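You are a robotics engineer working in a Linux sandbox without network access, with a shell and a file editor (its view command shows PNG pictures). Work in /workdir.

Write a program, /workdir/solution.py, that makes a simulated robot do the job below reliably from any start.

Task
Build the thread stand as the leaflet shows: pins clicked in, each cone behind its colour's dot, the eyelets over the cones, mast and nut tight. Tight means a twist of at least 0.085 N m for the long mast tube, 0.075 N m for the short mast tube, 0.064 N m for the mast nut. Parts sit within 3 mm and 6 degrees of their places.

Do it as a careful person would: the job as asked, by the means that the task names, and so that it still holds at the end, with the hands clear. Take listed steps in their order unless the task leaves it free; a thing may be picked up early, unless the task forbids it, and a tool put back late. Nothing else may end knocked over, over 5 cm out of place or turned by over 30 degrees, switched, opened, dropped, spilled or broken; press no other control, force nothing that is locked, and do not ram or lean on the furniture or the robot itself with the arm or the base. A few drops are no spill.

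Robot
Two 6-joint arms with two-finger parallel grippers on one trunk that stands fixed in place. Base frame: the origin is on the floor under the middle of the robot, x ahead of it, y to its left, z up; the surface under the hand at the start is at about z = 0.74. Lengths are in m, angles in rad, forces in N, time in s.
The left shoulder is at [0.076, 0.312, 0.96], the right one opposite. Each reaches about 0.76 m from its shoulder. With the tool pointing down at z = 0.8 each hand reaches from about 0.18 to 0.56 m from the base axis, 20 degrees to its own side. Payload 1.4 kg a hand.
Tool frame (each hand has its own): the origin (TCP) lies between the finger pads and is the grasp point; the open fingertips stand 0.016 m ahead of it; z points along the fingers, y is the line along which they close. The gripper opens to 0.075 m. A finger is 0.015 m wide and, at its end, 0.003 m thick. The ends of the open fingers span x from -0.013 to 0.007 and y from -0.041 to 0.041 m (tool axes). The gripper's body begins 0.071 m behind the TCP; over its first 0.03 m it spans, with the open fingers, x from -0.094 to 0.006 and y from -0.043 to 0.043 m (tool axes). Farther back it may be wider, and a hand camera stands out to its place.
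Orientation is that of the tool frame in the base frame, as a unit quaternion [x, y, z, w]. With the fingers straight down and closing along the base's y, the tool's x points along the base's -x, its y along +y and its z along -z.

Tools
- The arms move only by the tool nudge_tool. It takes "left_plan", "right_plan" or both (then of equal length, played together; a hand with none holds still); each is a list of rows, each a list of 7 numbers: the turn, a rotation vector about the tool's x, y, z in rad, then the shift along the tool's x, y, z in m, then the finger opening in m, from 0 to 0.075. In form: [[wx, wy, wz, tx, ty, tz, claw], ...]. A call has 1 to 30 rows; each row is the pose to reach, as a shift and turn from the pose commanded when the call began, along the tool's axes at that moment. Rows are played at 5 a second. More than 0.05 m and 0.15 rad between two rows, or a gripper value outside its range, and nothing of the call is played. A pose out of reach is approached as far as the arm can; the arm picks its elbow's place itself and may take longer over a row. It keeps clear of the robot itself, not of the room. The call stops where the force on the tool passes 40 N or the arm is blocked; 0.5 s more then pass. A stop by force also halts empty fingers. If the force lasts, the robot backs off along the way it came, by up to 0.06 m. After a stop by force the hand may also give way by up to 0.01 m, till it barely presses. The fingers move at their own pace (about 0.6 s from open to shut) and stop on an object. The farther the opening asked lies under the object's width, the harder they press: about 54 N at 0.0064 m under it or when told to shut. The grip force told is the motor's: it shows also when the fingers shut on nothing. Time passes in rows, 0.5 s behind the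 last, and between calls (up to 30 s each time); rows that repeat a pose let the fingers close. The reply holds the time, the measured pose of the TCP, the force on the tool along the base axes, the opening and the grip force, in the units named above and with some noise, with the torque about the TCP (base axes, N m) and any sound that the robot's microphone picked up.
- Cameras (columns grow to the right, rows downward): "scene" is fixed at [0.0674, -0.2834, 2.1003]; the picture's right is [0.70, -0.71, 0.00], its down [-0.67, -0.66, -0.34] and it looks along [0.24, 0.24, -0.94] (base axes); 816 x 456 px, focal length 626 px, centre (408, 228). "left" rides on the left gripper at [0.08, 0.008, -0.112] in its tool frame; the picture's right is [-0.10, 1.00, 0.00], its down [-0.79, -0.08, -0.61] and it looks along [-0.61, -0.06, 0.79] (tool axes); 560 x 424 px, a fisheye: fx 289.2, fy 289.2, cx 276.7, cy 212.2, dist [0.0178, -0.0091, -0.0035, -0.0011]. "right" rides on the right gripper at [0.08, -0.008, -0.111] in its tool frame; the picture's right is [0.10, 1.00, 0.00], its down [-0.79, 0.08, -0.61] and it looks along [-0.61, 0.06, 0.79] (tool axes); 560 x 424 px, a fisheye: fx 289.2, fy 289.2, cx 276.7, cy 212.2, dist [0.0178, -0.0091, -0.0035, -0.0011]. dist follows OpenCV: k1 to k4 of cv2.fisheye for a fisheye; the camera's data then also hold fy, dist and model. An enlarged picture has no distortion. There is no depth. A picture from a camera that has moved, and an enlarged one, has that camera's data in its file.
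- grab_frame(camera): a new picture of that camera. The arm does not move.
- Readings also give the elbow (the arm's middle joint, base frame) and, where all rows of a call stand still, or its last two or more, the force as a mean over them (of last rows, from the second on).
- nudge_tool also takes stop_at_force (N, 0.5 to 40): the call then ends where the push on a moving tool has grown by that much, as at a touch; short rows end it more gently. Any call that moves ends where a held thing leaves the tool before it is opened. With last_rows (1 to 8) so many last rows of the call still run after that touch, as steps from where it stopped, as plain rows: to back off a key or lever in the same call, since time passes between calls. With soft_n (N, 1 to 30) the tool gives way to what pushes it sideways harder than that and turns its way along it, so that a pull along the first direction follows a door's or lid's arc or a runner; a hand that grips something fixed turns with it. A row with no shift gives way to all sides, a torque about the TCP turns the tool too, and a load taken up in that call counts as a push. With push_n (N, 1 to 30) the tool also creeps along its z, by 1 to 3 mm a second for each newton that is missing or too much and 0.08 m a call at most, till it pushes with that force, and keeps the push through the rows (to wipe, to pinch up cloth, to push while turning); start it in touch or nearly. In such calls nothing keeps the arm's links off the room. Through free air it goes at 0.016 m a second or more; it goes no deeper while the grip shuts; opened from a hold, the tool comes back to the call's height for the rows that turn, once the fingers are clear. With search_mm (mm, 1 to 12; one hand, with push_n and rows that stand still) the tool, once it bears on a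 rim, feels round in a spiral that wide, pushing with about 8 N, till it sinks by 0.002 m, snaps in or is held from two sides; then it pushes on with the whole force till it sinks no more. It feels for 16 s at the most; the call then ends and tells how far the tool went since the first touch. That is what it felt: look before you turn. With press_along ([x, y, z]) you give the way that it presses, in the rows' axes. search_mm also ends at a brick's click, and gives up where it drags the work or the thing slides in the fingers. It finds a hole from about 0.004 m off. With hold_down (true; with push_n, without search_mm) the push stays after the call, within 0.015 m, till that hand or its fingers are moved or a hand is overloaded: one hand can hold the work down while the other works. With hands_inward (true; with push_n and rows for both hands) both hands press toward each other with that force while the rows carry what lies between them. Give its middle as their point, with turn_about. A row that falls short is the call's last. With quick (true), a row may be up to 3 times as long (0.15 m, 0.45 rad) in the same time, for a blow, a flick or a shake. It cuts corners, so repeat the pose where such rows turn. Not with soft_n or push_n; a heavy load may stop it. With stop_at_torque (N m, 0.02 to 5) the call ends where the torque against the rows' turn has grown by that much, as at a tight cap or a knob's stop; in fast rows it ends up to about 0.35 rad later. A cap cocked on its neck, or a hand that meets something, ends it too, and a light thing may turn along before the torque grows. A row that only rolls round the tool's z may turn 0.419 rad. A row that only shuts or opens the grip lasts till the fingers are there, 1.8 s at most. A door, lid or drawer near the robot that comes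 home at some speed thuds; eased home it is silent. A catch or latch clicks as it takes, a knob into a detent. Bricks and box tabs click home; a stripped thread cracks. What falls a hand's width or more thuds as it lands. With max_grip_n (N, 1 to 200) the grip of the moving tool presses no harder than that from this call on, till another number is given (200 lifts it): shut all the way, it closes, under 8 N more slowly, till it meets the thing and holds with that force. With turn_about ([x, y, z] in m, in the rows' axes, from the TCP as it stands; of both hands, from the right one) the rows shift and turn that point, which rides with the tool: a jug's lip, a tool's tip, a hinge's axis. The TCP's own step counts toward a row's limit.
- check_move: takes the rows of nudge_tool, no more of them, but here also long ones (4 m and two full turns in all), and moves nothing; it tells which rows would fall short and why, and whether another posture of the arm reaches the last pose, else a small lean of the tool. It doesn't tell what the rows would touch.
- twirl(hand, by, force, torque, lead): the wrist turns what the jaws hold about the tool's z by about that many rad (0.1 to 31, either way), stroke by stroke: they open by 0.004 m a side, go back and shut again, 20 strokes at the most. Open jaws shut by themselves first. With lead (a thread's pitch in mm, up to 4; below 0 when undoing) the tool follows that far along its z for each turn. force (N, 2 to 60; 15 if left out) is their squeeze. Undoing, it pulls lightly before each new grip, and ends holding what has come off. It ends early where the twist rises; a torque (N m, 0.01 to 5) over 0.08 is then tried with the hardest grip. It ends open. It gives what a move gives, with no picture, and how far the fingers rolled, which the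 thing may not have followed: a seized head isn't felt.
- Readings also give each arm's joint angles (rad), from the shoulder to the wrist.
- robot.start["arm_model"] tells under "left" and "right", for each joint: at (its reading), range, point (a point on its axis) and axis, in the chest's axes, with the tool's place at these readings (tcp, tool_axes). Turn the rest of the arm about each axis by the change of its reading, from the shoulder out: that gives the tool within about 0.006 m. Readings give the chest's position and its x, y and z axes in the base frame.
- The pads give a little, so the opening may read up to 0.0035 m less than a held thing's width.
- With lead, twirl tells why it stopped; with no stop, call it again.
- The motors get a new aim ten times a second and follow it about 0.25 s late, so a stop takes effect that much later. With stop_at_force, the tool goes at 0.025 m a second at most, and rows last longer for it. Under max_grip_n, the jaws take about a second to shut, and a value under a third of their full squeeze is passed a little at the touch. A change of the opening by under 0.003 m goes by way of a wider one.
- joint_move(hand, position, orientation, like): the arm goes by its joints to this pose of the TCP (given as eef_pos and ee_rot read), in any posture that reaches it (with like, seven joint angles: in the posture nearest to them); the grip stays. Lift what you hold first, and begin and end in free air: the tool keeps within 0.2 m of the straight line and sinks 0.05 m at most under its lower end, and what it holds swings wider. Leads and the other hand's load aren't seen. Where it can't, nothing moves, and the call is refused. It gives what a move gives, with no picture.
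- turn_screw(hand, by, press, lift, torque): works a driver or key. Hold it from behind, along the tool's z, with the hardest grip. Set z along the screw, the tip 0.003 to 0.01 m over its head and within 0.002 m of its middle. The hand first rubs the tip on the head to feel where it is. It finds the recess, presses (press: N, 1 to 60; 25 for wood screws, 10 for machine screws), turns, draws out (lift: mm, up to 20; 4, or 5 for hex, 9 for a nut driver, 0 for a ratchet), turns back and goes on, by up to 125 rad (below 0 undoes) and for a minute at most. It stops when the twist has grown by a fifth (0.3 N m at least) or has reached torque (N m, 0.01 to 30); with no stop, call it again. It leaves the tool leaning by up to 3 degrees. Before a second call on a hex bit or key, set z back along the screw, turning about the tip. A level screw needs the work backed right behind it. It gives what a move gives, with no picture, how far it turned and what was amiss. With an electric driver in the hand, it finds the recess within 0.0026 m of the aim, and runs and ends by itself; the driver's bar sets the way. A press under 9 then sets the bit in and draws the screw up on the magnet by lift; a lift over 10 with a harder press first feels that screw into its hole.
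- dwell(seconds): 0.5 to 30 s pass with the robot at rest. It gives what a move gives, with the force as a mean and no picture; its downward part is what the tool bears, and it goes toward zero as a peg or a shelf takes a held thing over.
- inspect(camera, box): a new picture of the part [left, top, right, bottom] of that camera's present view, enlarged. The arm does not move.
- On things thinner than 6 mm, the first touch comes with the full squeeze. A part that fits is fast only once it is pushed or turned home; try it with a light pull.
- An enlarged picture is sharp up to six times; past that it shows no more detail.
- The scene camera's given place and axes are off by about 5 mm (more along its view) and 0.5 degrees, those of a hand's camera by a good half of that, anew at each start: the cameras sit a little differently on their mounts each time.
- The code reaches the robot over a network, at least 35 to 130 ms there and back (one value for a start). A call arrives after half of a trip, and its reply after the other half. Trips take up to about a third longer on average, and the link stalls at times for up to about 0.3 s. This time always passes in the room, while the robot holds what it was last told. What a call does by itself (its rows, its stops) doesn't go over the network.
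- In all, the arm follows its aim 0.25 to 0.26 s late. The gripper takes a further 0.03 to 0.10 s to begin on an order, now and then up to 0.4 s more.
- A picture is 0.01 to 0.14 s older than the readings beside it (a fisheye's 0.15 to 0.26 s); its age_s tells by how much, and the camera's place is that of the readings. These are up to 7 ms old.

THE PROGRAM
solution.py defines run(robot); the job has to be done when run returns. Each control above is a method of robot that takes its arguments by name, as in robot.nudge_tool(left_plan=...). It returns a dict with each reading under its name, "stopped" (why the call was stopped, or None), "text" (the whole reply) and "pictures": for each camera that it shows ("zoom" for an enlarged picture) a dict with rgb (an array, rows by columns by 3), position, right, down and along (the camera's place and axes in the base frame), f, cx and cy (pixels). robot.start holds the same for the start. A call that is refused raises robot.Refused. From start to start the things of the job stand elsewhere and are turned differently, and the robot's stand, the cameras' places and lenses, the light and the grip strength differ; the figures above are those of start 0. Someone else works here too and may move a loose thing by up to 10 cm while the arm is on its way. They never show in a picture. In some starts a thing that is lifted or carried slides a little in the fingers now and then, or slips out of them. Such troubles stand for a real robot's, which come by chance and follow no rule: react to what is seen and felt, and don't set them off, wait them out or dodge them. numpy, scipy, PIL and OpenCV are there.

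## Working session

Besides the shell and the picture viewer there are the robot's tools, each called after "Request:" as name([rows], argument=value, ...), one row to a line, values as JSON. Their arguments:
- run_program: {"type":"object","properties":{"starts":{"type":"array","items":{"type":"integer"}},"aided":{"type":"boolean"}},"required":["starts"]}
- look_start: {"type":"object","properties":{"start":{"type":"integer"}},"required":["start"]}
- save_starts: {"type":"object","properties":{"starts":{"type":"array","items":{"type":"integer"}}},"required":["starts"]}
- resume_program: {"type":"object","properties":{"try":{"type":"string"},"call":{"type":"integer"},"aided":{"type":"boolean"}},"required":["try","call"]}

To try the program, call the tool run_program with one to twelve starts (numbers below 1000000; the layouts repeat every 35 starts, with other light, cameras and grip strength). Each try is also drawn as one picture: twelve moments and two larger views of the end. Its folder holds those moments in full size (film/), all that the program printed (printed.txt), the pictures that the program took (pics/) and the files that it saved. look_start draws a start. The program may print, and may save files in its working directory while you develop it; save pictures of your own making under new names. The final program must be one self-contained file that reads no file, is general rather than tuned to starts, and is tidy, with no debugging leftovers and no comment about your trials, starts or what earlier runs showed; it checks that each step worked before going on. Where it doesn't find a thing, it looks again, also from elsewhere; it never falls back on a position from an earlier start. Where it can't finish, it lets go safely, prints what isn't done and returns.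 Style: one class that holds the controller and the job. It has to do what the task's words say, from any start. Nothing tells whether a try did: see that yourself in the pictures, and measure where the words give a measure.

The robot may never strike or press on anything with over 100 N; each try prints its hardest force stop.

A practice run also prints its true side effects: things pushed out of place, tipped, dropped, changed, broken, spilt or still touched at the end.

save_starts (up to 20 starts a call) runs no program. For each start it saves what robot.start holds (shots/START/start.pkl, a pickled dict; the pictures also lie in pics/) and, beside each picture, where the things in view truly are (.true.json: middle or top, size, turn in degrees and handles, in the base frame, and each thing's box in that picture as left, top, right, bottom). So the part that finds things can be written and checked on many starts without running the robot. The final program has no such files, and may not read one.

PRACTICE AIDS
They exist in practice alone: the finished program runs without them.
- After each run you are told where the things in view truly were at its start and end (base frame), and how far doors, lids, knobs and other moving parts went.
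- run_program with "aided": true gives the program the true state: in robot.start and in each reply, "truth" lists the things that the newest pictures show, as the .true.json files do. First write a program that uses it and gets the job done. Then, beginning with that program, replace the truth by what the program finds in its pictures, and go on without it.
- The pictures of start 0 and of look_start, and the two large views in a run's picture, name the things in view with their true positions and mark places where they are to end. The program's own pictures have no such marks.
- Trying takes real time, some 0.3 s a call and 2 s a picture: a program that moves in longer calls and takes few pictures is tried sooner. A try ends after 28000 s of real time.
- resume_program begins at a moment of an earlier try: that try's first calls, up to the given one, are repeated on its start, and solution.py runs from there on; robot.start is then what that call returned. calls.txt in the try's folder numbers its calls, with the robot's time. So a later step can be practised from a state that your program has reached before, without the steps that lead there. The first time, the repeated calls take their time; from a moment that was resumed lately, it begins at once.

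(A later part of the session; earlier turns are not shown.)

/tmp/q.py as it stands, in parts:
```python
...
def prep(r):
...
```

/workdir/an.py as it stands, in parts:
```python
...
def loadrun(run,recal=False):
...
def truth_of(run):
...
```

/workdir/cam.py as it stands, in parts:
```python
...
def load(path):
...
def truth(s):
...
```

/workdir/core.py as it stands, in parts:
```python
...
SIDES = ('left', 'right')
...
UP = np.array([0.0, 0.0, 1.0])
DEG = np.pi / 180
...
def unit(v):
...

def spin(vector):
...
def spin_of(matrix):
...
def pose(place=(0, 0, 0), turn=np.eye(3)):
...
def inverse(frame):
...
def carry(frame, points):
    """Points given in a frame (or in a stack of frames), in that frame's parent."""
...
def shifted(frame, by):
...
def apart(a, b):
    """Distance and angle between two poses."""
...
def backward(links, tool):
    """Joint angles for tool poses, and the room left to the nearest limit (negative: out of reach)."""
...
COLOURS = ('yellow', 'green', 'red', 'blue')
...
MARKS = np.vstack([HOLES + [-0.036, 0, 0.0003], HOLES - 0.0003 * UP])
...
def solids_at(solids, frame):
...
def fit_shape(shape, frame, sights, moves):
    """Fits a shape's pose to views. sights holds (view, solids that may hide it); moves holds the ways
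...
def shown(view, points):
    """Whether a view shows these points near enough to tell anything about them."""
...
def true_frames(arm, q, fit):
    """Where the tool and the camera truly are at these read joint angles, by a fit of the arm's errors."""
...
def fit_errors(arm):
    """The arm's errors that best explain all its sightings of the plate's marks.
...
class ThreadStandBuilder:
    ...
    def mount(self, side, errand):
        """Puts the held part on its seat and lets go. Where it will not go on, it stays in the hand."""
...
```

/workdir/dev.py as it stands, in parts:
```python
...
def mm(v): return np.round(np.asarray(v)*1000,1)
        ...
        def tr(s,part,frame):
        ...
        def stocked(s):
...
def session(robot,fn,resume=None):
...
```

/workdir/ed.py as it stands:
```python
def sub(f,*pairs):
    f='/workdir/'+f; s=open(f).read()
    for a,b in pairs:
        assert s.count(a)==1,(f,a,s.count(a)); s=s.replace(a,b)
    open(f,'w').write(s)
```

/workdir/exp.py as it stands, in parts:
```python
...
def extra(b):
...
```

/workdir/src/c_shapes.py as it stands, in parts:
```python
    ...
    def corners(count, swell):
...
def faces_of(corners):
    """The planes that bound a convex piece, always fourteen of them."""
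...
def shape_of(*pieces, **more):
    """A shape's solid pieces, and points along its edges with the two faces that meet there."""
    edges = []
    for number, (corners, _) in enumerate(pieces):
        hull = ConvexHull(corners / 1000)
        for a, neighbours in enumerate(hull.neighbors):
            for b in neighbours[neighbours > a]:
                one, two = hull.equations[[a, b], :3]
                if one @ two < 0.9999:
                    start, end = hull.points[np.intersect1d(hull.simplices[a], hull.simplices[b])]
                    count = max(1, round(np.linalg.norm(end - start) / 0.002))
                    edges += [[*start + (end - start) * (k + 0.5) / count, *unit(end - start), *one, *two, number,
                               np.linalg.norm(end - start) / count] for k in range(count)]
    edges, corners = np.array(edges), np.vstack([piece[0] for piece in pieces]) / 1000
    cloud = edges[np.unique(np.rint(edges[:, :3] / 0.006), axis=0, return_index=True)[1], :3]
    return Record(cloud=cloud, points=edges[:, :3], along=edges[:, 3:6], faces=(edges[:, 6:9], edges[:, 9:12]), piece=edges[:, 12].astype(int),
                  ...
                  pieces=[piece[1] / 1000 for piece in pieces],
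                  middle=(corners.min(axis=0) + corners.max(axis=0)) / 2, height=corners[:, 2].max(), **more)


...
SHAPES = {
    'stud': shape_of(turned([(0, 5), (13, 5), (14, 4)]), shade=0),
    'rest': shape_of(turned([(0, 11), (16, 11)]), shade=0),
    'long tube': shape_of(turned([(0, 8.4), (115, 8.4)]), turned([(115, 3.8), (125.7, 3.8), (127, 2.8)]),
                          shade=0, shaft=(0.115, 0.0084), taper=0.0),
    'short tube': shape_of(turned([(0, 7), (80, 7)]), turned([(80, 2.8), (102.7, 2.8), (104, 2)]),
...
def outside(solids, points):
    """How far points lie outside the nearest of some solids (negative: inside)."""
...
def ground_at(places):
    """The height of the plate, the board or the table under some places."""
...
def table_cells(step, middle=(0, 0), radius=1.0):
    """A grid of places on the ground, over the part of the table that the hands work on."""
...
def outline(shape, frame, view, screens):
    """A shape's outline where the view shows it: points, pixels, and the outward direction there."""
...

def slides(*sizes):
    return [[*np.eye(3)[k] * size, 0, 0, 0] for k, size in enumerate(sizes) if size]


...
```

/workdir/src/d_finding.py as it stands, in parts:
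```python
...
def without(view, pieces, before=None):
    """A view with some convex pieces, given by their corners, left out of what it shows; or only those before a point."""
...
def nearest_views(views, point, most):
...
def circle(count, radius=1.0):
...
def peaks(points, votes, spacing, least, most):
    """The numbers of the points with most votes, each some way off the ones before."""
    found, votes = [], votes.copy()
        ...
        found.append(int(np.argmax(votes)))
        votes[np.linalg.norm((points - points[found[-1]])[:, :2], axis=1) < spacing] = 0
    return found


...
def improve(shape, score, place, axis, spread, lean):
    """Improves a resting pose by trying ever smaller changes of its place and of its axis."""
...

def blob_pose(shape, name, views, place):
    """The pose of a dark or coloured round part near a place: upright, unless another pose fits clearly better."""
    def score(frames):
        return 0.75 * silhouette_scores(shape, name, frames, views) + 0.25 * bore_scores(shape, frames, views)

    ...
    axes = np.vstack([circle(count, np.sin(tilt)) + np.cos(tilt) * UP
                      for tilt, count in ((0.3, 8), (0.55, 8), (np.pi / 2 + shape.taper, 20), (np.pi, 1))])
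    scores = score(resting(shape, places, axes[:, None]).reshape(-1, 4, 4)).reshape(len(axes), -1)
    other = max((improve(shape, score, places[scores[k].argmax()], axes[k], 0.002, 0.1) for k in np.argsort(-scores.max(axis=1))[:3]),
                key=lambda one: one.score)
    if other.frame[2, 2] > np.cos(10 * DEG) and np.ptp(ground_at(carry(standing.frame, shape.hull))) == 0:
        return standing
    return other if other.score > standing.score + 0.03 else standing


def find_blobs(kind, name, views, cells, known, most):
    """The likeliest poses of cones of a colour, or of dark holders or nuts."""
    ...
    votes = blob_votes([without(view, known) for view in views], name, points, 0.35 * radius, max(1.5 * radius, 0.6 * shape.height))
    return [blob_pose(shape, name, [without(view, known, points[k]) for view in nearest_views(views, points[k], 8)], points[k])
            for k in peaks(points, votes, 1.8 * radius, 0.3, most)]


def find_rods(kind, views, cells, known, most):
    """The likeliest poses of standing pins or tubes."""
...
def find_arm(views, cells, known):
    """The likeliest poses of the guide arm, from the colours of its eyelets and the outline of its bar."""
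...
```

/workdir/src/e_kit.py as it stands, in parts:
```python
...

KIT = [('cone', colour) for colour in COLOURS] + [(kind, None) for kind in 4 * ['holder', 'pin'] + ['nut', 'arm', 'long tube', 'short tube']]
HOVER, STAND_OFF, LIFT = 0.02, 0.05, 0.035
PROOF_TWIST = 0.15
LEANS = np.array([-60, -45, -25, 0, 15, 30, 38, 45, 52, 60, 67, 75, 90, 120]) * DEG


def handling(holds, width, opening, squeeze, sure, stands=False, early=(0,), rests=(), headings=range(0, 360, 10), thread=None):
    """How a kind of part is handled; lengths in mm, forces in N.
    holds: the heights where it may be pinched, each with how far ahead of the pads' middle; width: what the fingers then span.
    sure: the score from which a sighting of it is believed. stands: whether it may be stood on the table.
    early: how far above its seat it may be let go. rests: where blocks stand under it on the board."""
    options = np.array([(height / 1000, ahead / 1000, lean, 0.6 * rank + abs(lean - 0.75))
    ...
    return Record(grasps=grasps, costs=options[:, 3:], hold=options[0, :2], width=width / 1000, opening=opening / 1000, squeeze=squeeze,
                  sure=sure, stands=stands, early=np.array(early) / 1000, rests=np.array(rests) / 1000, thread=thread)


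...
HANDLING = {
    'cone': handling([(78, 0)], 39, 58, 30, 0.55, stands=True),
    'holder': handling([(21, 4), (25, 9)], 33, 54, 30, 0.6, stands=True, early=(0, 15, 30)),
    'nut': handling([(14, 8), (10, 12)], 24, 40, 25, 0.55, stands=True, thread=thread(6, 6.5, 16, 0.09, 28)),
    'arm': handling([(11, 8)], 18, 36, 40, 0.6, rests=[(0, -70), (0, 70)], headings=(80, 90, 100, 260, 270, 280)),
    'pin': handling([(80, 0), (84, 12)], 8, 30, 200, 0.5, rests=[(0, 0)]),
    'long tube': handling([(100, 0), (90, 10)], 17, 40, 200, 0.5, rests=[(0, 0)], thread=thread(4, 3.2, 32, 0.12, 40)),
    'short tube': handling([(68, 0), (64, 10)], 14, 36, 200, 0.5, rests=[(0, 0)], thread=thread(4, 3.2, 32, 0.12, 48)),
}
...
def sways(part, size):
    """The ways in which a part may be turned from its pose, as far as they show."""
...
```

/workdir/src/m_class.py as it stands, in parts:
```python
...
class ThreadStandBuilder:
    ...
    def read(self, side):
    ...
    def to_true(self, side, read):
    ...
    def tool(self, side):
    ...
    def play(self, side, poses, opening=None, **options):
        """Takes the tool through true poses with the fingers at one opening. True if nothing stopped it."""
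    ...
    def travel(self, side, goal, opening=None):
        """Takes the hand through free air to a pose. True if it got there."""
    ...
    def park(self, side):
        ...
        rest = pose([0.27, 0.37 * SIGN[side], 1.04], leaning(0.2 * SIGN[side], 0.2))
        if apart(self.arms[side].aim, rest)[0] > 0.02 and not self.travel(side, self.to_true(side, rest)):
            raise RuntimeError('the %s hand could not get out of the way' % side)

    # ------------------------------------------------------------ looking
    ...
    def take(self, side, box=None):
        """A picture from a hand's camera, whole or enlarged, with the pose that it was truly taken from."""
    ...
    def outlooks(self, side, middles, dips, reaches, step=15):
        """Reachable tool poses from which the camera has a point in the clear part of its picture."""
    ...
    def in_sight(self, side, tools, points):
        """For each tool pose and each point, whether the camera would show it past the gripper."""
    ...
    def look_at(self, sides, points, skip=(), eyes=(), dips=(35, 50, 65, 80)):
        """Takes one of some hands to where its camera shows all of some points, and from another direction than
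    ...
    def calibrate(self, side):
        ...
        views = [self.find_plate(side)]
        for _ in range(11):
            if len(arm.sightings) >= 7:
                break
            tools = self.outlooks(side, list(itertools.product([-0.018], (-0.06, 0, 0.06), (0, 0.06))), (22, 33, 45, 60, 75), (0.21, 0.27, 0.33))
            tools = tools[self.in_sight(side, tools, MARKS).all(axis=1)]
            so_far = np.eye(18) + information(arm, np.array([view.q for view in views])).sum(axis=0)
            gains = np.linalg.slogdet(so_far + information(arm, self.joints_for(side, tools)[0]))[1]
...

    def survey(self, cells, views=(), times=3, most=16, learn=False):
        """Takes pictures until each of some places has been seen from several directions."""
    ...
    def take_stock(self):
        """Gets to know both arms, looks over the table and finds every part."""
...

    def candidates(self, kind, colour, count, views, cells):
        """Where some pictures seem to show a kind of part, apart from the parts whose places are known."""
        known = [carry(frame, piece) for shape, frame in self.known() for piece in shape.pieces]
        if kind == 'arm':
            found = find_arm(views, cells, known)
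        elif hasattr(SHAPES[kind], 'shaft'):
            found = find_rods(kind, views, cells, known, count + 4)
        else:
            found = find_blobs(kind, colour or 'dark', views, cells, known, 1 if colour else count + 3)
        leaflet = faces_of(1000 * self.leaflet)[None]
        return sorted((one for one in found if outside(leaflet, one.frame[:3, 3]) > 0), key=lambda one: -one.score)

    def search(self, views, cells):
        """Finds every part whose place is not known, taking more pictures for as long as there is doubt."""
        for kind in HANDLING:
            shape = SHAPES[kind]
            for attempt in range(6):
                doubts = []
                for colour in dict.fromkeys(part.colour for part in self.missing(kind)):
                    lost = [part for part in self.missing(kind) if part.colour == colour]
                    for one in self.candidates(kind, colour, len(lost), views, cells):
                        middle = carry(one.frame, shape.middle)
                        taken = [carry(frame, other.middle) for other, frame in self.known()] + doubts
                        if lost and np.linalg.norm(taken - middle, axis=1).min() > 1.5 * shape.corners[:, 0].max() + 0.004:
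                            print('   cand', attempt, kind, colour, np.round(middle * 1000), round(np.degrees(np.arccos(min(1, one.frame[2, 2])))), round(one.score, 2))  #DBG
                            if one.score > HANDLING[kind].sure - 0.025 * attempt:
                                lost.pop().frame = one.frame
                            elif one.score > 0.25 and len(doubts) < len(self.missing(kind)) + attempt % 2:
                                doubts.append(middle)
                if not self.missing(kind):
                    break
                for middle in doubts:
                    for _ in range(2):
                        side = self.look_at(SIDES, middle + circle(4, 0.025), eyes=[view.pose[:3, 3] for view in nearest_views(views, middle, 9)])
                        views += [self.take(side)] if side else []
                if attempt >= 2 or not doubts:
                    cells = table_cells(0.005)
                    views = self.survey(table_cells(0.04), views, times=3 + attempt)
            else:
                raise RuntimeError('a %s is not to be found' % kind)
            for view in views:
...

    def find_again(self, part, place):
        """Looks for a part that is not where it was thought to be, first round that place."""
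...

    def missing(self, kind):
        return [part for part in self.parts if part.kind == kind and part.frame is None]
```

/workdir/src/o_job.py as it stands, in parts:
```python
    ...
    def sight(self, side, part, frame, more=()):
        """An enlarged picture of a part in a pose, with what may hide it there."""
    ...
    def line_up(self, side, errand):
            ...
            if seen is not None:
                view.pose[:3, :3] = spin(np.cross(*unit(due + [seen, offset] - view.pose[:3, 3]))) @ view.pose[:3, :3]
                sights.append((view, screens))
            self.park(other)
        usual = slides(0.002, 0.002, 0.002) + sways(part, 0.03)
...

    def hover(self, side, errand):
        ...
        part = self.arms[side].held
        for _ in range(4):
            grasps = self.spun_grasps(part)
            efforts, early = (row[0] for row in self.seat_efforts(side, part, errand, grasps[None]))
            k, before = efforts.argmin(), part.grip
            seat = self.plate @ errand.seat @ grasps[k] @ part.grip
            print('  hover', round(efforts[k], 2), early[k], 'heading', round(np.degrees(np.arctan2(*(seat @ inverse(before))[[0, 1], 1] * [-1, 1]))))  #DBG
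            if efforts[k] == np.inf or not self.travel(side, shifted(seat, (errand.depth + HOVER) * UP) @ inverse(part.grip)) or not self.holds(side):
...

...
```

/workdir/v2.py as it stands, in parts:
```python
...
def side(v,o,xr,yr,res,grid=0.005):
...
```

```bash
cd /workdir; cat > /tmp/a.py <<'E'
import sys; sys.path.insert(0,'/workdir')
from an import *
import json,glob
b,V,L=loadrun('022_start110'); out=[]
for v in V[:26]:
    a=b.arms[v.side]; r=v.reply; T=pose(r[v.side+'_eef_pos'],Rotation.from_quat(r[v.side+'_ee_rot']).as_matrix()); T2=v.told@inverse(a.mount)
    nm,arg,rep=L[v.n-2]; rows=np.array(arg.get(v.side+'_plan',[[0]*7]*2)); j=json.load(open(v.file[:-4]+'.json'))
    dq=(backward(a.links,T)[0]-v.q)/DEG
    print(v.n,v.side[0],mm(T2[:3,3]-T[:3,3]),dq.round(2),len(rows),mm(np.linalg.norm((rows[-1]-rows[-2])[3:6])) if len(rows)>1 else '',j.get('age_s'),'left_eef_pos' in L[v.n-1][2])
print(j.keys()); print(L[V[0].n-1][2])
E
python /tmp/a.py
```

```text
3 l [-0.6  0.  -0.3] [ 0.06 -0.   -0.06 -0.06  0.01  0.04] 8 0.0 0.194 False
5 l [ 0.   1.  -0.5] [-0.11 -0.04  0.01 -0.04  0.19 -0.23] 18 0.0 0.2 False
7 l [-0.8  0.7 -0.7] [-0.06  0.2  -0.21 -0.07 -0.02 -0.14] 11 0.0 0.182 False
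9 l [-1.   0.1 -0.3] [ 0.19  0.04 -0.05 -0.11  0.02  0.05] 8 0.0 0.177 False
11 l [-0.2  0.7 -0.5] [-0.06 -0.04 -0.04 -0.09  0.02 -0.07] 12 0.0 0.203 False
13 l [0.5 0.5 0. ] [-0.   -0.1   0.12 -0.12  0.22  0.02] 11 0.0 0.208 False
17 r [-0.   0.2  0.2] [-0.03 -0.04  0.1  -0.06 -0.05 -0.03] 14 0.0 0.223 False
19 r [-0.3 -0.3  0.2] [ 0.05  0.3  -0.33  0.34 -0.   -0.2 ] 17 0.0 0.236 False
21 r [-0.4 -0.1  0.4] [-0.08  0.23 -0.11  0.03 -0.1  -0.09] 12 0.0 0.232 False
23 r [-0.3 -0.   0.2] [-0.02  0.04  0.03 -0.12  0.04 -0.13] 8 0.0 0.22 False
25 r [-0.4  0.1  0.1] [-0.08  0.14 -0.19  0.14 -0.11 -0.09] 14 0.0 0.236 False
27 r [-0.1 -0.1 -0.2] [-0.    0.22 -0.4   0.37  0.   -0.01] 11 0.0 0.212 False
29 r [-0.2  0.3  0.3] [-0.03  0.23 -0.19  0.15  0.03 -0.  ] 9 0.0 0.217 False
32 l [ 0.1 -0.6  0.2] [ 0.1   0.13 -0.11  0.09  0.    0.05] 8 0.0 0.18 False
34 l [ 0.9 -0.2  0.1] [ 0.07  0.05 -0.05  0.25  0.01  0.02] 9 0.0 0.201 False
37 r [ 0.   0.  -0.5] [ 0.03 -0.03 -0.09  0.1   0.07  0.01] 12 0.0 0.208 False
40 l [-0.4  0.9 -0.2] [-0.13 -0.05  0.01 -0.03  0.12 -0.09] 11 0.0 0.19 False
42 l [-0.5  0.4 -0.6] [-0.06  0.   -0.17  0.15  0.01 -0.16] 9 0.0 0.189 False
50 l [-0.   1.1 -0.7] [-0.07 -0.01 -0.08 -0.13  0.06 -0.18] 2 0.0 0.206 False
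52 r [-0.3  0.1  0.1] [-0.13  0.04 -0.01 -0.02 -0.16 -0.14] 8 0.0 0.213 False
62 l [-0.1  0.9 -0.5] [-0.06  0.02 -0.08 -0.12  0.05 -0.16] 2 0.0 0.188 False
67 l [ 0.   0.9 -0.7] [-0.03  0.03 -0.15  0.01  0.14 -0.14] 2 0.0 0.201 False
71 l [ 0.3  1.  -0.7] [-0.08 -0.03 -0.03 -0.11  0.1  -0.18] 8 0.0 0.197 False
73 l [-0.3  0.4 -0.6] [-0.01 -0.1   0.07 -0.18  0.12 -0.27] 14 0.0 0.194 False
81 l [-0.1  0.7 -0.6] [-0.03 -0.   -0.04 -0.12  0.1  -0.22] 2 0.0 0.197 False
83 r [-0.5 -0.1 -0.1] [-0.15  0.06 -0.08 -0.01 -0.18 -0.07] 11 0.0 0.211 False
dict_keys(['position', 'right', 'down', 'along', 'f', 'cx', 'cy', 'age_s'])
{'stopped': None, 'text': 'taken', 'taken': '', 'truth': [{'name': 'cone holder', 'centre': [0.197, 0.064, 0.762], 'size': [0.038, 0.038, 0.034], 'yaw': -141.0, 'tilt': 20, 'foot_top_z': [0.737, 0.788]}, {'name': 'cone holder', 'centre': [0.228, 0.294, 0.768], 'size': [0.038, 0.038, 0.034], 'yaw': 102.0, 'tilt': 0, 'foot_top_z': [0.751, 0.785]}, {'name': 'cone holder', 'centre': [0.503, 0.373, 0.757], 'size': [0.038, 0.038, 0.034], 'yaw': 38.0, 'tilt': 0, 'foot_top_z': [0.74, 0.774]}, {'name': 'cone holder', 'centre': [0.4, 0.36, 0.762], 'size': [0.038, 0.038, 0.034], 'yaw': 106.0, 'tilt': 19, 'foot_top_z': [0.739, 0.786]}, {'name': 'overlock cone', 'centre': [0.35, -0.245, 0.801], 'size': [0.052, 0.052, 0.1], 'yaw': -90.0, 'tilt': 0, 'foot_top_z': [0.751, 0.851]}, {'name': 'overlock cone', 'centre': [0.248, -0.17, 0.801], 'size': [0.052, 0.052, 0.1], 'yaw': 126.0, 'tilt': 0, 'foot_top_z': [0.751, 0.851]}, {'name': 'overlock cone', 'centre': [0.275, -0.253, 0.801], 'size': [0.052, 0.052, 0.1], 'yaw': 86.0, 'tilt': 0, 'foot_top_z': [0.751, 0.851]}, {'name': 'overlock cone', 'centre': [0.35, -0.16, 0.801], 'size': [0.052, 0.052, 0.1], 'yaw': -90.0, 'tilt': 0, 'foot_top_z':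 [0.751, 0.851]}, {'name': 'thread guide arm', 'centre': [0.287, 0.02, 0.766], 'size': [0.216, 0.06, 0.014], 'yaw': -90.0, 'tilt': 0, 'foot_top_z': [0.759, 0.773]}, {'name': 'spool pin', 'centre': [0.41, 0.2, 0.801], 'size': [0.015, 0.015, 0.097], 'yaw': -90.0, 'tilt': 0, 'foot_top_z': [0.753, 0.85]}, {'name': 'spool pin', 'centre': [0.41, 0.248, 0.801], 'size': [0.015, 0.015, 0.097], 'yaw': -90.0, 'tilt': 0, 'foot_top_z': [0.753, 0.85]}, {'name': 'spool pin', 'centre': [0.46, 0.224, 0.801], 'size': [0.015, 0.015, 0.097], 'yaw': -90.0, 'tilt': 0, 'foot_top_z': [0.753, 0.85]}, {'name': 'spool pin', 'centre': [0.46, 0.272, 0.801], 'size': [0.015, 0.015, 0.097], 'yaw': -90.0, 'tilt': 0, 'foot_top_z': [0.753, 0.85]}, {'name': 'long mast tube', 'centre': [0.45, -0.16, 0.814], 'size': [0.017, 0.017, 0.127], 'yaw': -90.0, 'tilt': 0, 'foot_top_z': [0.751, 0.878]}, {'name': 'short mast tube', 'centre': [0.45, -0.23, 0.803], 'size': [0.014, 0.014, 0.104], 'yaw': -90.0, 'tilt': 0, 'foot_top_z': [0.751, 0.855]}, {'name': 'mast nut', 'centre': [0.48, 0.3, 0.758], 'size': [0.024, 0.024, 0.014], 'yaw': -90.0, 'tilt': 0, 'foot_top_z': [0.751, 0.765]}]}
```

```bash
cd /workdir; cat > /tmp/a.py <<'E'
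import sys; sys.path.insert(0,'/workdir')
from an import *
for n in (110,118,108):
  b,V,L=loadrun('022_start%d'%n); st=b.robot.start
  for side in SIDES:
    a=b.arms[side]; out=[]
    for v in V:
        if v.side==side and v.whole:
            r=v.reply; T=pose(r[v.side+'_eef_pos'],Rotation.from_quat(r[v.side+'_ee_rot']).as_matrix()); M=inverse(T)@v.told
            ja=np.array(r[side+'_joint angles'])[[0,1,3,4,5,6]]
            out.append(np.r_[M[:3,3]*1000,spin_of(M[:3,:3]@a.mount[:3,:3].T)/DEG])
    out=np.array(out); T=pose(st[side+'_eef_pos'],Rotation.from_quat(st[side+'_ee_rot']).as_matrix())
    print(n,side,len(out),np.median(out,axis=0).round(2),out.std(axis=0).round(2),'mount',mm(a.mount[:3,3]),'start',mm((inverse(T)@a.lens.told)[:3,3]))
E
python /tmp/a.py
```

```text
110 left 39 [  80.19    7.95 -110.95    0.01    0.07    0.03] [0.31 0.25 0.19 0.08 0.09 0.06] mount [  79.7    7.9 -110.7] start [  79.5    7.9 -110.9]
110 right 28 [  80.16   -7.83 -111.43    0.13    0.01    0.  ] [0.21 0.29 0.2  0.09 0.08 0.05] mount [  80.2   -8.2 -111.3] start [  80.3   -8.1 -111.2]
118 left 35 [  80.11    7.79 -111.17    0.09    0.01   -0.02] [0.26 0.2  0.14 0.09 0.1  0.07] mount [  80.     7.7 -111. ] start [  80.1    7.8 -110.8]
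118 right 33 [  80.01   -7.81 -111.38    0.03   -0.11    0.02] [0.23 0.26 0.24 0.09 0.09 0.06] mount [  80.2   -8.1 -111.2] start [  79.9   -7.8 -111.2]
108 left 9 [  80.33    7.66 -111.05   -0.05   -0.      0.01] [0.14 0.2  0.14 0.04 0.05 0.05] mount [  80.     7.8 -110.8] start [  79.9    7.7 -110.7]
108 right 14 [  80.06   -7.8  -111.37   -0.03   -0.01    0.  ] [0.27 0.22 0.18 0.05 0.06 0.07] mount [  80.    -7.6 -111.4] start [  80.1   -7.9 -111.2]
```

```bash
cd /workdir; cat > /tmp/a.py <<'E'
import sys; sys.path.insert(0,'/tmp')
from q import *
np.set_printoptions(precision=1)
U=np.r_[[1/DEG]*6,[1000]*6,[1/DEG]*3,[100]*3]
for r in sys.argv[1:]:
    b,V=prep(r); T=truth_of(r); a=b.arms['right']
    cones=[t for t in T if t.kind=='cone']; sh=SHAPES['cone']; Fs=[pose(t.centre-sh.middle) for t in cones]; extra=[]
    for i,v in enumerate(V):
        P=[];R=[]
        for t,F in zip(cones,Fs):
            if v.side=='right' and shown(v,t.centre[None])[0]:
                sc=np.vstack([solids_at(sh.solids,G) for G in Fs if G is not F]); s=unit(t.centre-v.pose[:3,3]); u=unit(np.cross(s,UP)); c=np.cross(u,s)
                f=fit_shape(sh,F,[(v,sc)],[[*0.004*u,0,0,0],[*0.004*c,0,0,0]])
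                if f.share>0.5: P.append(t.centre); R.append(unit(carry(inverse(v.pose),carry(f.frame,sh.middle))))
        if P and not any(np.allclose(s.q,v.q) for s in a.sightings): extra.append(Record(q=v.q,points=np.array(P),rays=np.array(R)))
    def rep():
        out=[]
        for s in allS:
            C=true_frames(a,s.q,a.fit)[1]; l=carry(inverse(C),s.points); out.append(np.linalg.norm(((unit(l)-s.rays)*np.linalg.norm(l,axis=1)[:,None]).mean(axis=0)))
        print('   ',np.array(out)*1000,a.fit*U)
    allS=a.sightings+extra; print(r,len(a.sightings)); rep(); a.sightings=allS; a.fit=fit_errors(a); rep()
    if r==sys.argv[1]: print(np.array([s.q for s in allS])/DEG)
E
python /tmp/a.py 019_start58 019_start52 019_start42 020_start63 021_start102
```

```text
019_start58 6
    [0.7 0.8 0.8 0.9 1.  0.7 9.1 7.3 9.5] [-2.8  0.6  0.2 -0.4 -0.9 -2.4 -5.3 15.1  4.7 -0.5 -0.6 -1.  -0.2  0.  -0.  -0.2 -0.  -0.2]
    [0.8 1.  0.8 0.8 0.8 1.2 2.  1.  0.9] [-1.4  0.5  0.   0.1 -0.8 -1.   2.6  8.2  2.  -0.2 -1.3 -0.9 -0.2 -0.2  0.  -0.6  0.  -0. ]
[[  51.2   28.4   64.2   76.7   12.8   50.3]
 [  47.1   30.8   74.3   74.     3.1 -101.7]
 [  39.7   23.7   85.1   59.4   -4.   -19.5]
 [  47.4   41.8   56.6   82.5    2.9  -56.3]
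 [  37.6   27.7   79.6   67.2   -9.   -66.1]
 [  47.3   30.4   74.9   62.7    4.1   17.2]
 [ -12.6   15.4   94.3   70.1   -1.2   77.7]
 [   1.     8.7  102.4   68.     3.9  -88.2]
 [ -24.6    7.7  103.7   62.5   -6.8  -53.2]]
019_start52 6
    [0.6 0.7 0.4 0.6 0.8 0.3 3.2 4.6 5.1] [-1.8  0.5 -0.3  5.4 -0.8 -0.1 31.8 40.8 -1.9 -0.7 -0.4 -0.4 -0.3  0.6  0.   0.1 -0.3 -0.4]
    [0.8 0.5 0.4 0.7 0.9 0.3 0.8 0.9 1. ] [-1.   0.4 -0.4  5.6 -0.7  0.6 35.3 36.6 -3.9 -1.1 -0.3 -0.4 -0.2  0.5  0.  -0.1 -0.3 -0.1]
019_start42 6
    [ 0.3  0.5  0.7  1.4  1.2  0.6  6.9  6.3 12.4] [ -2.9  -0.8   0.    1.5  -0.5  -2.2 -13.   27.9  -3.9  -1.2   0.2  -0.8   0.2   0.1  -0.1  -0.7   0.4   0.3]
    [0.8 0.3 0.6 1.7 1.2 0.9 0.4 0.1 5. ] [ -3.8  -0.2  -0.3   0.9  -0.2  -3.  -22.2  30.5  -2.3  -1.2   0.8  -0.6   0.3   0.2  -0.1  -1.2   0.4   0.4]
020_start63 6
    [0.2 0.7 0.3 0.6 1.  0.9 0.2 2.1 1. ] [ -1.8   0.   -0.6  -1.4   0.8  -1.8 -17.3   6.8   1.   -0.1  -0.6  -1.   -0.1   0.2  -0.    0.1   0.2   0.1]
    [0.1 0.6 0.4 0.4 1.  0.9 0.5 1.6 1.2] [ -1.9  -0.1  -0.6  -1.3   0.8  -1.9 -18.    7.2   0.    0.2  -0.8  -0.4  -0.1   0.1  -0.    0.1   0.1   0.4]
021_start102 8
    [2.  0.1 0.6 0.5 1.4 0.5 0.4 1.  1.7 3.2] [  0.1  -0.    0.4  -1.3   2.2   0.1 -12.9   4.5   3.9  -0.8   0.4  -1.1  -0.2   0.2  -0.    0.2  -0.4  -0.1]
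    [1.9 0.3 0.3 0.7 1.3 0.9 0.5 1.6 0.9 1.9] [ -0.2  -0.3   0.3  -1.3   2.2  -0.2 -14.2   6.3   2.1   0.1   0.2  -1.6  -0.2  -0.1  -0.    1.   -0.7  -0.3]
```

```bash
cd /workdir; python - <<'E'
from ed import sub
sub('src/m_class.py',
("""        for _ in range(11):
            if len(arm.sightings) >= 7:
                break
            tools = self.outlooks(side, list(itertools.product([-0.018], (-0.06, 0, 0.06), (0, 0.06))), (22, 33, 45, 60, 75), (0.21, 0.27, 0.33))
            tools = tools[self.in_sight(side, tools, MARKS).all(axis=1)]
""","""        for _ in range(12):
            if len(arm.sightings) >= 8:
                break
            middles = list(itertools.product([-0.018], (-0.15, -0.06, 0, 0.06, 0.15), (0, 0.06)))
            tools = self.outlooks(side, middles, (22, 33, 45, 60, 75), (0.21, 0.27, 0.33))
            tools = tools[self.in_sight(side, tools, MARKS).all(axis=1)]
"""))
s=open('src/m_class.py').read()
a=s.index("    def candidates(self"); b=s.index("    def find_again(self")
s=s[:a]+'''    def candidates(self, kind, colour, count, views, cells):
        """Where some pictures seem to show a kind of part, apart from the parts whose places are known."""
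        known = [carry(frame, piece) for shape, frame in self.known() for piece in shape.pieces]
        if kind == 'arm':
            found = find_arm(views, cells, known)
        elif hasattr(SHAPES[kind], 'shaft'):
            found = find_rods(kind, views, cells, known, count)
        else:
            found = find_blobs(kind, colour or 'dark', views, cells, known, count)
        leaflet = faces_of(1000 * self.leaflet)[None]
        return sorted((one for one in found if outside(leaflet, one.frame[:3, 3]) > 0), key=lambda one: -one.score)

    def look_closer(self, part, frame):
        """Looks from near by and from several sides at what may be a part. Gives the best fit of its outline."""
        shape, sides, views, sights = SHAPES[part.kind], SIDES, [], []
        middle = carry(frame, shape.middle)
        for _ in range(3):
            side = self.look_at(sides, carry(frame, shape.middle + np.outer([-0.3, 0.3], shape.span)), (), [view.pose[:3, 3] for view in views])
            if side:
                sides = [side]
                views.append(self.take(side))
                sights.append(self.sight(side, part, frame, middle + circle(8, 0.5 * shape.span.min() + 0.012)))
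        guesses = [one.frame for one in self.candidates(part.kind, part.colour, 1, views, table_cells(0.004, middle, 0.12 if part.kind == 'arm' else 0.02))]
        fits = [fit_views(shape, guess, sights, slides(0.0025, 0.0025, 0.002) + sways(part, 0.02 if guess[2, 2] > 0.99 else 0.06))
                for guess in [frame, *guesses]]
        print('    closer', sides, len(sights), *['%s %d:%d %.2f |' % (mm(carry(f.frame, shape.middle)), np.arccos(min(1, g[2, 2])) / DEG, np.arccos(min(1, f.frame[2, 2])) / DEG, f.share) for g, f in zip([frame, *guesses], fits)])  #DBG
        return max(fits, key=lambda fit: fit.share)

    def find(self, part, views, cells, dismissed):
        """Gives a part the pose of the likeliest candidate that bears a closer look; so too the like parts that are missing."""
        shape, lost = SHAPES[part.kind], [one for one in self.missing() if (one.kind, one.colour) == (part.kind, part.colour)]
        for one in self.candidates(part.kind, part.colour, len(lost) + 3, views, cells):
            middle, room = carry(one.frame, shape.middle), 0.7 * shape.span.min() + 0.004
            taken = [carry(frame, other.middle) for other, frame in self.known()]
            if lost and one.score > 0.27 and np.linalg.norm(taken + dismissed - middle, axis=1).min() > room:
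                print('   cand', part.kind, part.colour, np.round(middle * 1000), round(np.degrees(np.arccos(min(1, one.frame[2, 2])))), round(one.score, 2), self.tr(part, one.frame))  #DBG
                if one.score < SURE or one.frame[2, 2] < 0.99:
                    fit = self.look_closer(part, one.frame)
                    if fit.share > 0.42 and np.linalg.norm(taken - carry(fit.frame, shape.middle), axis=1).min() > room:
                        one = Record(frame=fit.frame, score=1)
                if one.score < SURE:
                    dismissed.append(middle)
                else:
                    lost.pop().frame = one.frame

    def search(self, views, cells):
        """Finds every part whose place is not known, taking more pictures for as long as one is missing."""
        for attempt in range(5):
            for part in {(part.kind, part.colour): part for part in self.missing()}.values():
                self.find(part, views, cells, [])
                for view in views:
                    view.maps.clear()
            if not self.missing():
                self.searching = False
                return
            cells = table_cells(0.005)
            views = self.survey(table_cells(0.04), views if attempt % 2 == 0 else (), times=4 + attempt // 2)
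        raise RuntimeError('a %s is not to be found' % self.missing()[0].kind)

'''+s[b:]
s=s.replace("""    def missing(self, kind):
        return [part for part in self.parts if part.kind == kind and part.frame is None]""","""    def missing(self):
        return [part for part in self.parts if part.frame is None]""")
s=s.replace("""        if apart(self.arms[side].aim, rest)[0] > 0.02 and not self.travel(side, self.to_true(side, rest)):
            raise RuntimeError('the %s hand could not get out of the way' % side)
""","""        for _ in range(4):
            if apart(self.arms[side].aim, rest)[0] < 0.02 or self.travel(side, self.to_true(side, rest)):
                return
            self.play(side, shifted(self.tool(side), 0.025 * UP))
        raise RuntimeError('the %s hand could not get out of the way' % side)
""")
open('src/m_class.py','w').write(s)
sub('src/c_shapes.py',
("middle=(corners.min(axis=0) + corners.max(axis=0)) / 2, height=corners[:, 2].max(), **more)","middle=(corners.min(axis=0) + corners.max(axis=0)) / 2, span=np.ptp(corners, axis=0), height=corners[:, 2].max(), **more)"),
("""def slides(*sizes):""","""def redirected(view, seen, due):
    \"\"\"A view turned a little, so that what it shows at one point comes to lie at another.\"\"\"
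    eye = view.pose[:3, 3]
    return Record(**{**vars(view), 'pose': pose(eye, spin(np.cross(unit(seen - eye), unit(due - eye))) @ view.pose[:3, :3])})


def fit_views(shape, frame, sights, moves):
    \"\"\"Fits a shape's pose to views that need not quite agree: they are first turned to meet at its middle.\"\"\"
    fits, middle = [fit_shape(shape, frame, [sight], moves) for sight in sights], carry(frame, shape.middle)
    if len(fits) < 2:
        return fits[0] if fits else Record(frame=frame, share=0.0, seen=0.0)
    seen = np.array([carry(fit.frame, shape.middle) for fit in fits])
    ways = unit(seen - [view.pose[:3, 3] for view, _ in sights])
    grips = np.array([(np.eye(3) - np.outer(way, way)) * fit.share ** 3 for way, fit in zip(ways, fits)])
    step = np.linalg.solve(grips.sum(axis=0) + 0.005 * np.eye(3), np.einsum('nij,nj->i', grips, seen - middle))
    sights = [(redirected(view, point, middle + step), screens) for (view, screens), point in zip(sights, seen)]
    return fit_shape(shape, shifted(frame, step), sights, np.array(moves) * [0.3, 0.3, 0.3, 1, 1, 1])


def slides(*sizes):"""))
sub('src/d_finding.py',
("np.linalg.norm((points - points[found[-1]])[:, :2], axis=1)","np.linalg.norm(points - points[found[-1]], axis=1)"),
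("""def blob_pose(shape, name, views, place):
    \"\"\"The pose of a dark or coloured round part near a place: upright, unless another pose fits clearly better.\"\"\"
""","""def blob_poses(shape, name, views, place):
    \"\"\"The likely poses of a dark or coloured round part near a place. Any but the upright one has to fit clearly better.\"\"\"
"""),
("""                      for tilt, count in ((0.3, 8), (0.55, 8), (np.pi / 2 + shape.taper, 20), (np.pi, 1))])
""","""                      for tilt, count in ((0.3, 8), (0.55, 8), (np.pi / 2 + shape.taper, 20), (np.pi, int(shape.taper > 0)))])
"""),
("""    other = max((improve(shape, score, places[scores[k].argmax()], axes[k], 0.002, 0.1) for k in np.argsort(-scores.max(axis=1))[:3]),
                key=lambda one: one.score)
    if other.frame[2, 2] > np.cos(10 * DEG) and np.ptp(ground_at(carry(standing.frame, shape.hull))) == 0:
        return standing
    return other if other.score > standing.score + 0.03 else standing
""","""    others = [improve(shape, score, places[scores[k].argmax()], axes[k], 0.002, 0.1) for k in peaks(axes, scores.max(axis=1), 0.45, 0, 4)]
    level = np.ptp(ground_at(carry(standing.frame, shape.hull))) == 0
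    return [standing] + [Record(frame=one.frame, score=one.score - 0.03) for one in others if one.frame[2, 2] < 0.98 or not level]
"""),
("""    return [blob_pose(shape, name, [without(view, known, points[k]) for view in nearest_views(views, points[k], 8)], points[k])
            for k in peaks(points, votes, 1.8 * radius, 0.3, most)]
""","""    return [one for k in peaks(points, votes, 1.8 * radius, 0.3, most)
            for one in blob_poses(shape, name, [without(view, known, points[k]) for view in nearest_views(views, points[k], 8)], points[k])]
"""))
sub('src/e_kit.py',
("KIT = [('cone', colour) for colour in COLOURS] + [(kind, None) for kind in 4 * ['holder', 'pin'] + ['nut', 'arm', 'long tube', 'short tube']]",
 "KIT = [('cone', colour) for colour in COLOURS] + [(kind, None) for kind in 4 * ['holder'] + ['nut', 'arm', 'long tube', 'short tube'] + 4 * ['pin']]"),
("PROOF_TWIST = 0.15\n","PROOF_TWIST = 0.15\nSURE = 0.6\n"),
("squeeze, sure, stands=False","squeeze, stands=False"),
("    sure: the score from which a sighting of it is believed. stands: whether it may be stood on the table.\n    early: how far above its seat it may be let go. rests","    stands: whether it may be stood on the table. early: how far above its seat it may be let go.\n    rests"),
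("sure=sure, stands","stands"),
("39, 58, 30, 0.55,","39, 58, 30,"),("33, 54, 30, 0.6,","33, 54, 30,"),("24, 40, 25, 0.55,","24, 40, 25,"),("18, 36, 40, 0.6,","18, 36, 40,"),("8, 30, 200, 0.5,","8, 30, 200,"),("17, 40, 200, 0.5,","17, 40, 200,"),("14, 36, 200, 0.5,","14, 36, 200,"))
sub('src/o_job.py',
("""                view.pose[:3, :3] = spin(np.cross(*unit(due + [seen, offset] - view.pose[:3, 3]))) @ view.pose[:3, :3]
                sights.append((view, screens))
""","""                sights.append((redirected(view, due + seen, due + offset), screens))
"""))
E
./build.sh; cat > solution.py <<'E'
import sys; sys.path.insert(0,'/workdir')
from dev import *
def job(b):
    core.SURE=0.99
    real=b.look_closer; n=[0]
    def find(part,views,cells,dismissed):
        shape=SHAPES[part.kind]; lost=[o for o in b.missing() if (o.kind,o.colour)==(part.kind,part.colour)]; extra=0 if part.colour else 1
        for one in b.candidates(part.kind,part.colour,len(lost)+3,views,cells):
            middle,room=carry(one.frame,shape.middle),0.7*shape.span.min()+0.004
            taken=[carry(f,o.middle) for o,f in b.known()]
            if (lost or extra) and one.score>0.2 and np.linalg.norm(taken+dismissed-middle,axis=1).min()>room:
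                print('   cand',part.kind,part.colour,np.round(middle*1000),round(np.degrees(np.arccos(min(1,one.frame[2,2])))),round(one.score,2),b.tr(part,one.frame),'call',b.calls)
                if part.kind in('cone','pin') and one.score>0.6 and len(lost)>=1 and part.colour!='red' and (part.colour or len(lost)>1): lost.pop().frame=one.frame; continue
                fit=b.look_closer(part,one.frame); print('      ->',round(fit.share,2),b.tr(part,fit.frame))
                if not lost: extra-=1
                elif fit.share>0.4 or one.score>0.55: lost.pop().frame=fit.frame if fit.share>0.4 else one.frame
                else: dismissed.append(middle)
    b.find=find
    b.take_stock(); b.stocked()
def run(robot): session(robot,job)
E
python - <<'E'
import sys; sys.path.insert(0,'/workdir')
import cam
for n in range(35):
    T=cam.truth(n); print(n,[t['tilt'] for t in T if t['tilt']>3],end='; ')
E
```

```text
0 [21]; 1 [21, 20]; 2 [19]; 3 [20]; 4 [31]; 5 [20, 19]; 6 [19, 97]; 7 [97]; 8 [33]; 9 [20]; 10 [19]; 11 [19]; 12 [20]; 13 [19, 31]; 14 []; 15 [20]; 16 [18, 19]; 17 [97]; 18 []; 19 [19, 20, 20]; 20 []; 21 [28, 19]; 22 [30, 20]; 23 []; 24 [22, 24]; 25 [20]; 26 [21]; 27 [18]; 28 [18, 28]; 29 [21, 26, 19]; 30 []; 31 [19]; 32 []; 33 [20, 19, 21]; 34 [17]; 
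```

```bash
cd /workdir && ls && cat solution.py && wc -l src/*.py core.py dev.py && cat build.sh
```

```text
__pycache__
an.py
build.sh
cam.py
core.py
dev.py
dry.py
ed.py
exp.py
fake.py
k1.py
kin.py
marks.py
mont.py
old_m_class.py
pics
runs
shots
solution.py
src
start0
tab.py
tile.py
v1.py
v2.py
import sys; sys.path.insert(0,'/workdir')
from dev import *
def job(b):
    core.SURE=0.99
    real=b.look_closer; n=[0]
    def find(part,views,cells,dismissed):
        shape=SHAPES[part.kind]; lost=[o for o in b.missing() if (o.kind,o.colour)==(part.kind,part.colour)]; extra=0 if part.colour else 1
        for one in b.candidates(part.kind,part.colour,len(lost)+3,views,cells):
            middle,room=carry(one.frame,shape.middle),0.7*shape.span.min()+0.004
            taken=[carry(f,o.middle) for o,f in b.known()]
            if (lost or extra) and one.score>0.2 and np.linalg.norm(taken+dismissed-middle,axis=1).min()>room:
                print('   cand',part.kind,part.colour,np.round(middle*1000),round(np.degrees(np.arccos(min(1,one.frame[2,2])))),round(one.score,2),b.tr(part,one.frame),'call',b.calls)
                if part.kind in('cone','pin') and one.score>0.6 and len(lost)>=1 and part.colour!='red' and (part.colour or len(lost)>1): lost.pop().frame=one.frame; continue
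                fit=b.look_closer(part,one.frame); print('      ->',round(fit.share,2),b.tr(part,fit.frame))
                if not lost: extra-=1
                elif fit.share>0.4 or one.score>0.55: lost.pop().frame=fit.frame if fit.share>0.4 else one.frame
                else: dismissed.append(middle)
    b.find=find
    b.take_stock(); b.stocked()
def run(robot): session(robot,job)
   217 src/a_geom.py
   111 src/b_marks.py
   295 src/c_shapes.py
   230 src/d_finding.py
    61 src/e_kit.py
   525 src/m_class.py
    91 src/n_plan.py
   336 src/o_job.py
  1866 core.py
    69 dev.py
  3801 total
#!/bin/bash
cd /workdir; cat src/[a-z]_*.py > core.py
```

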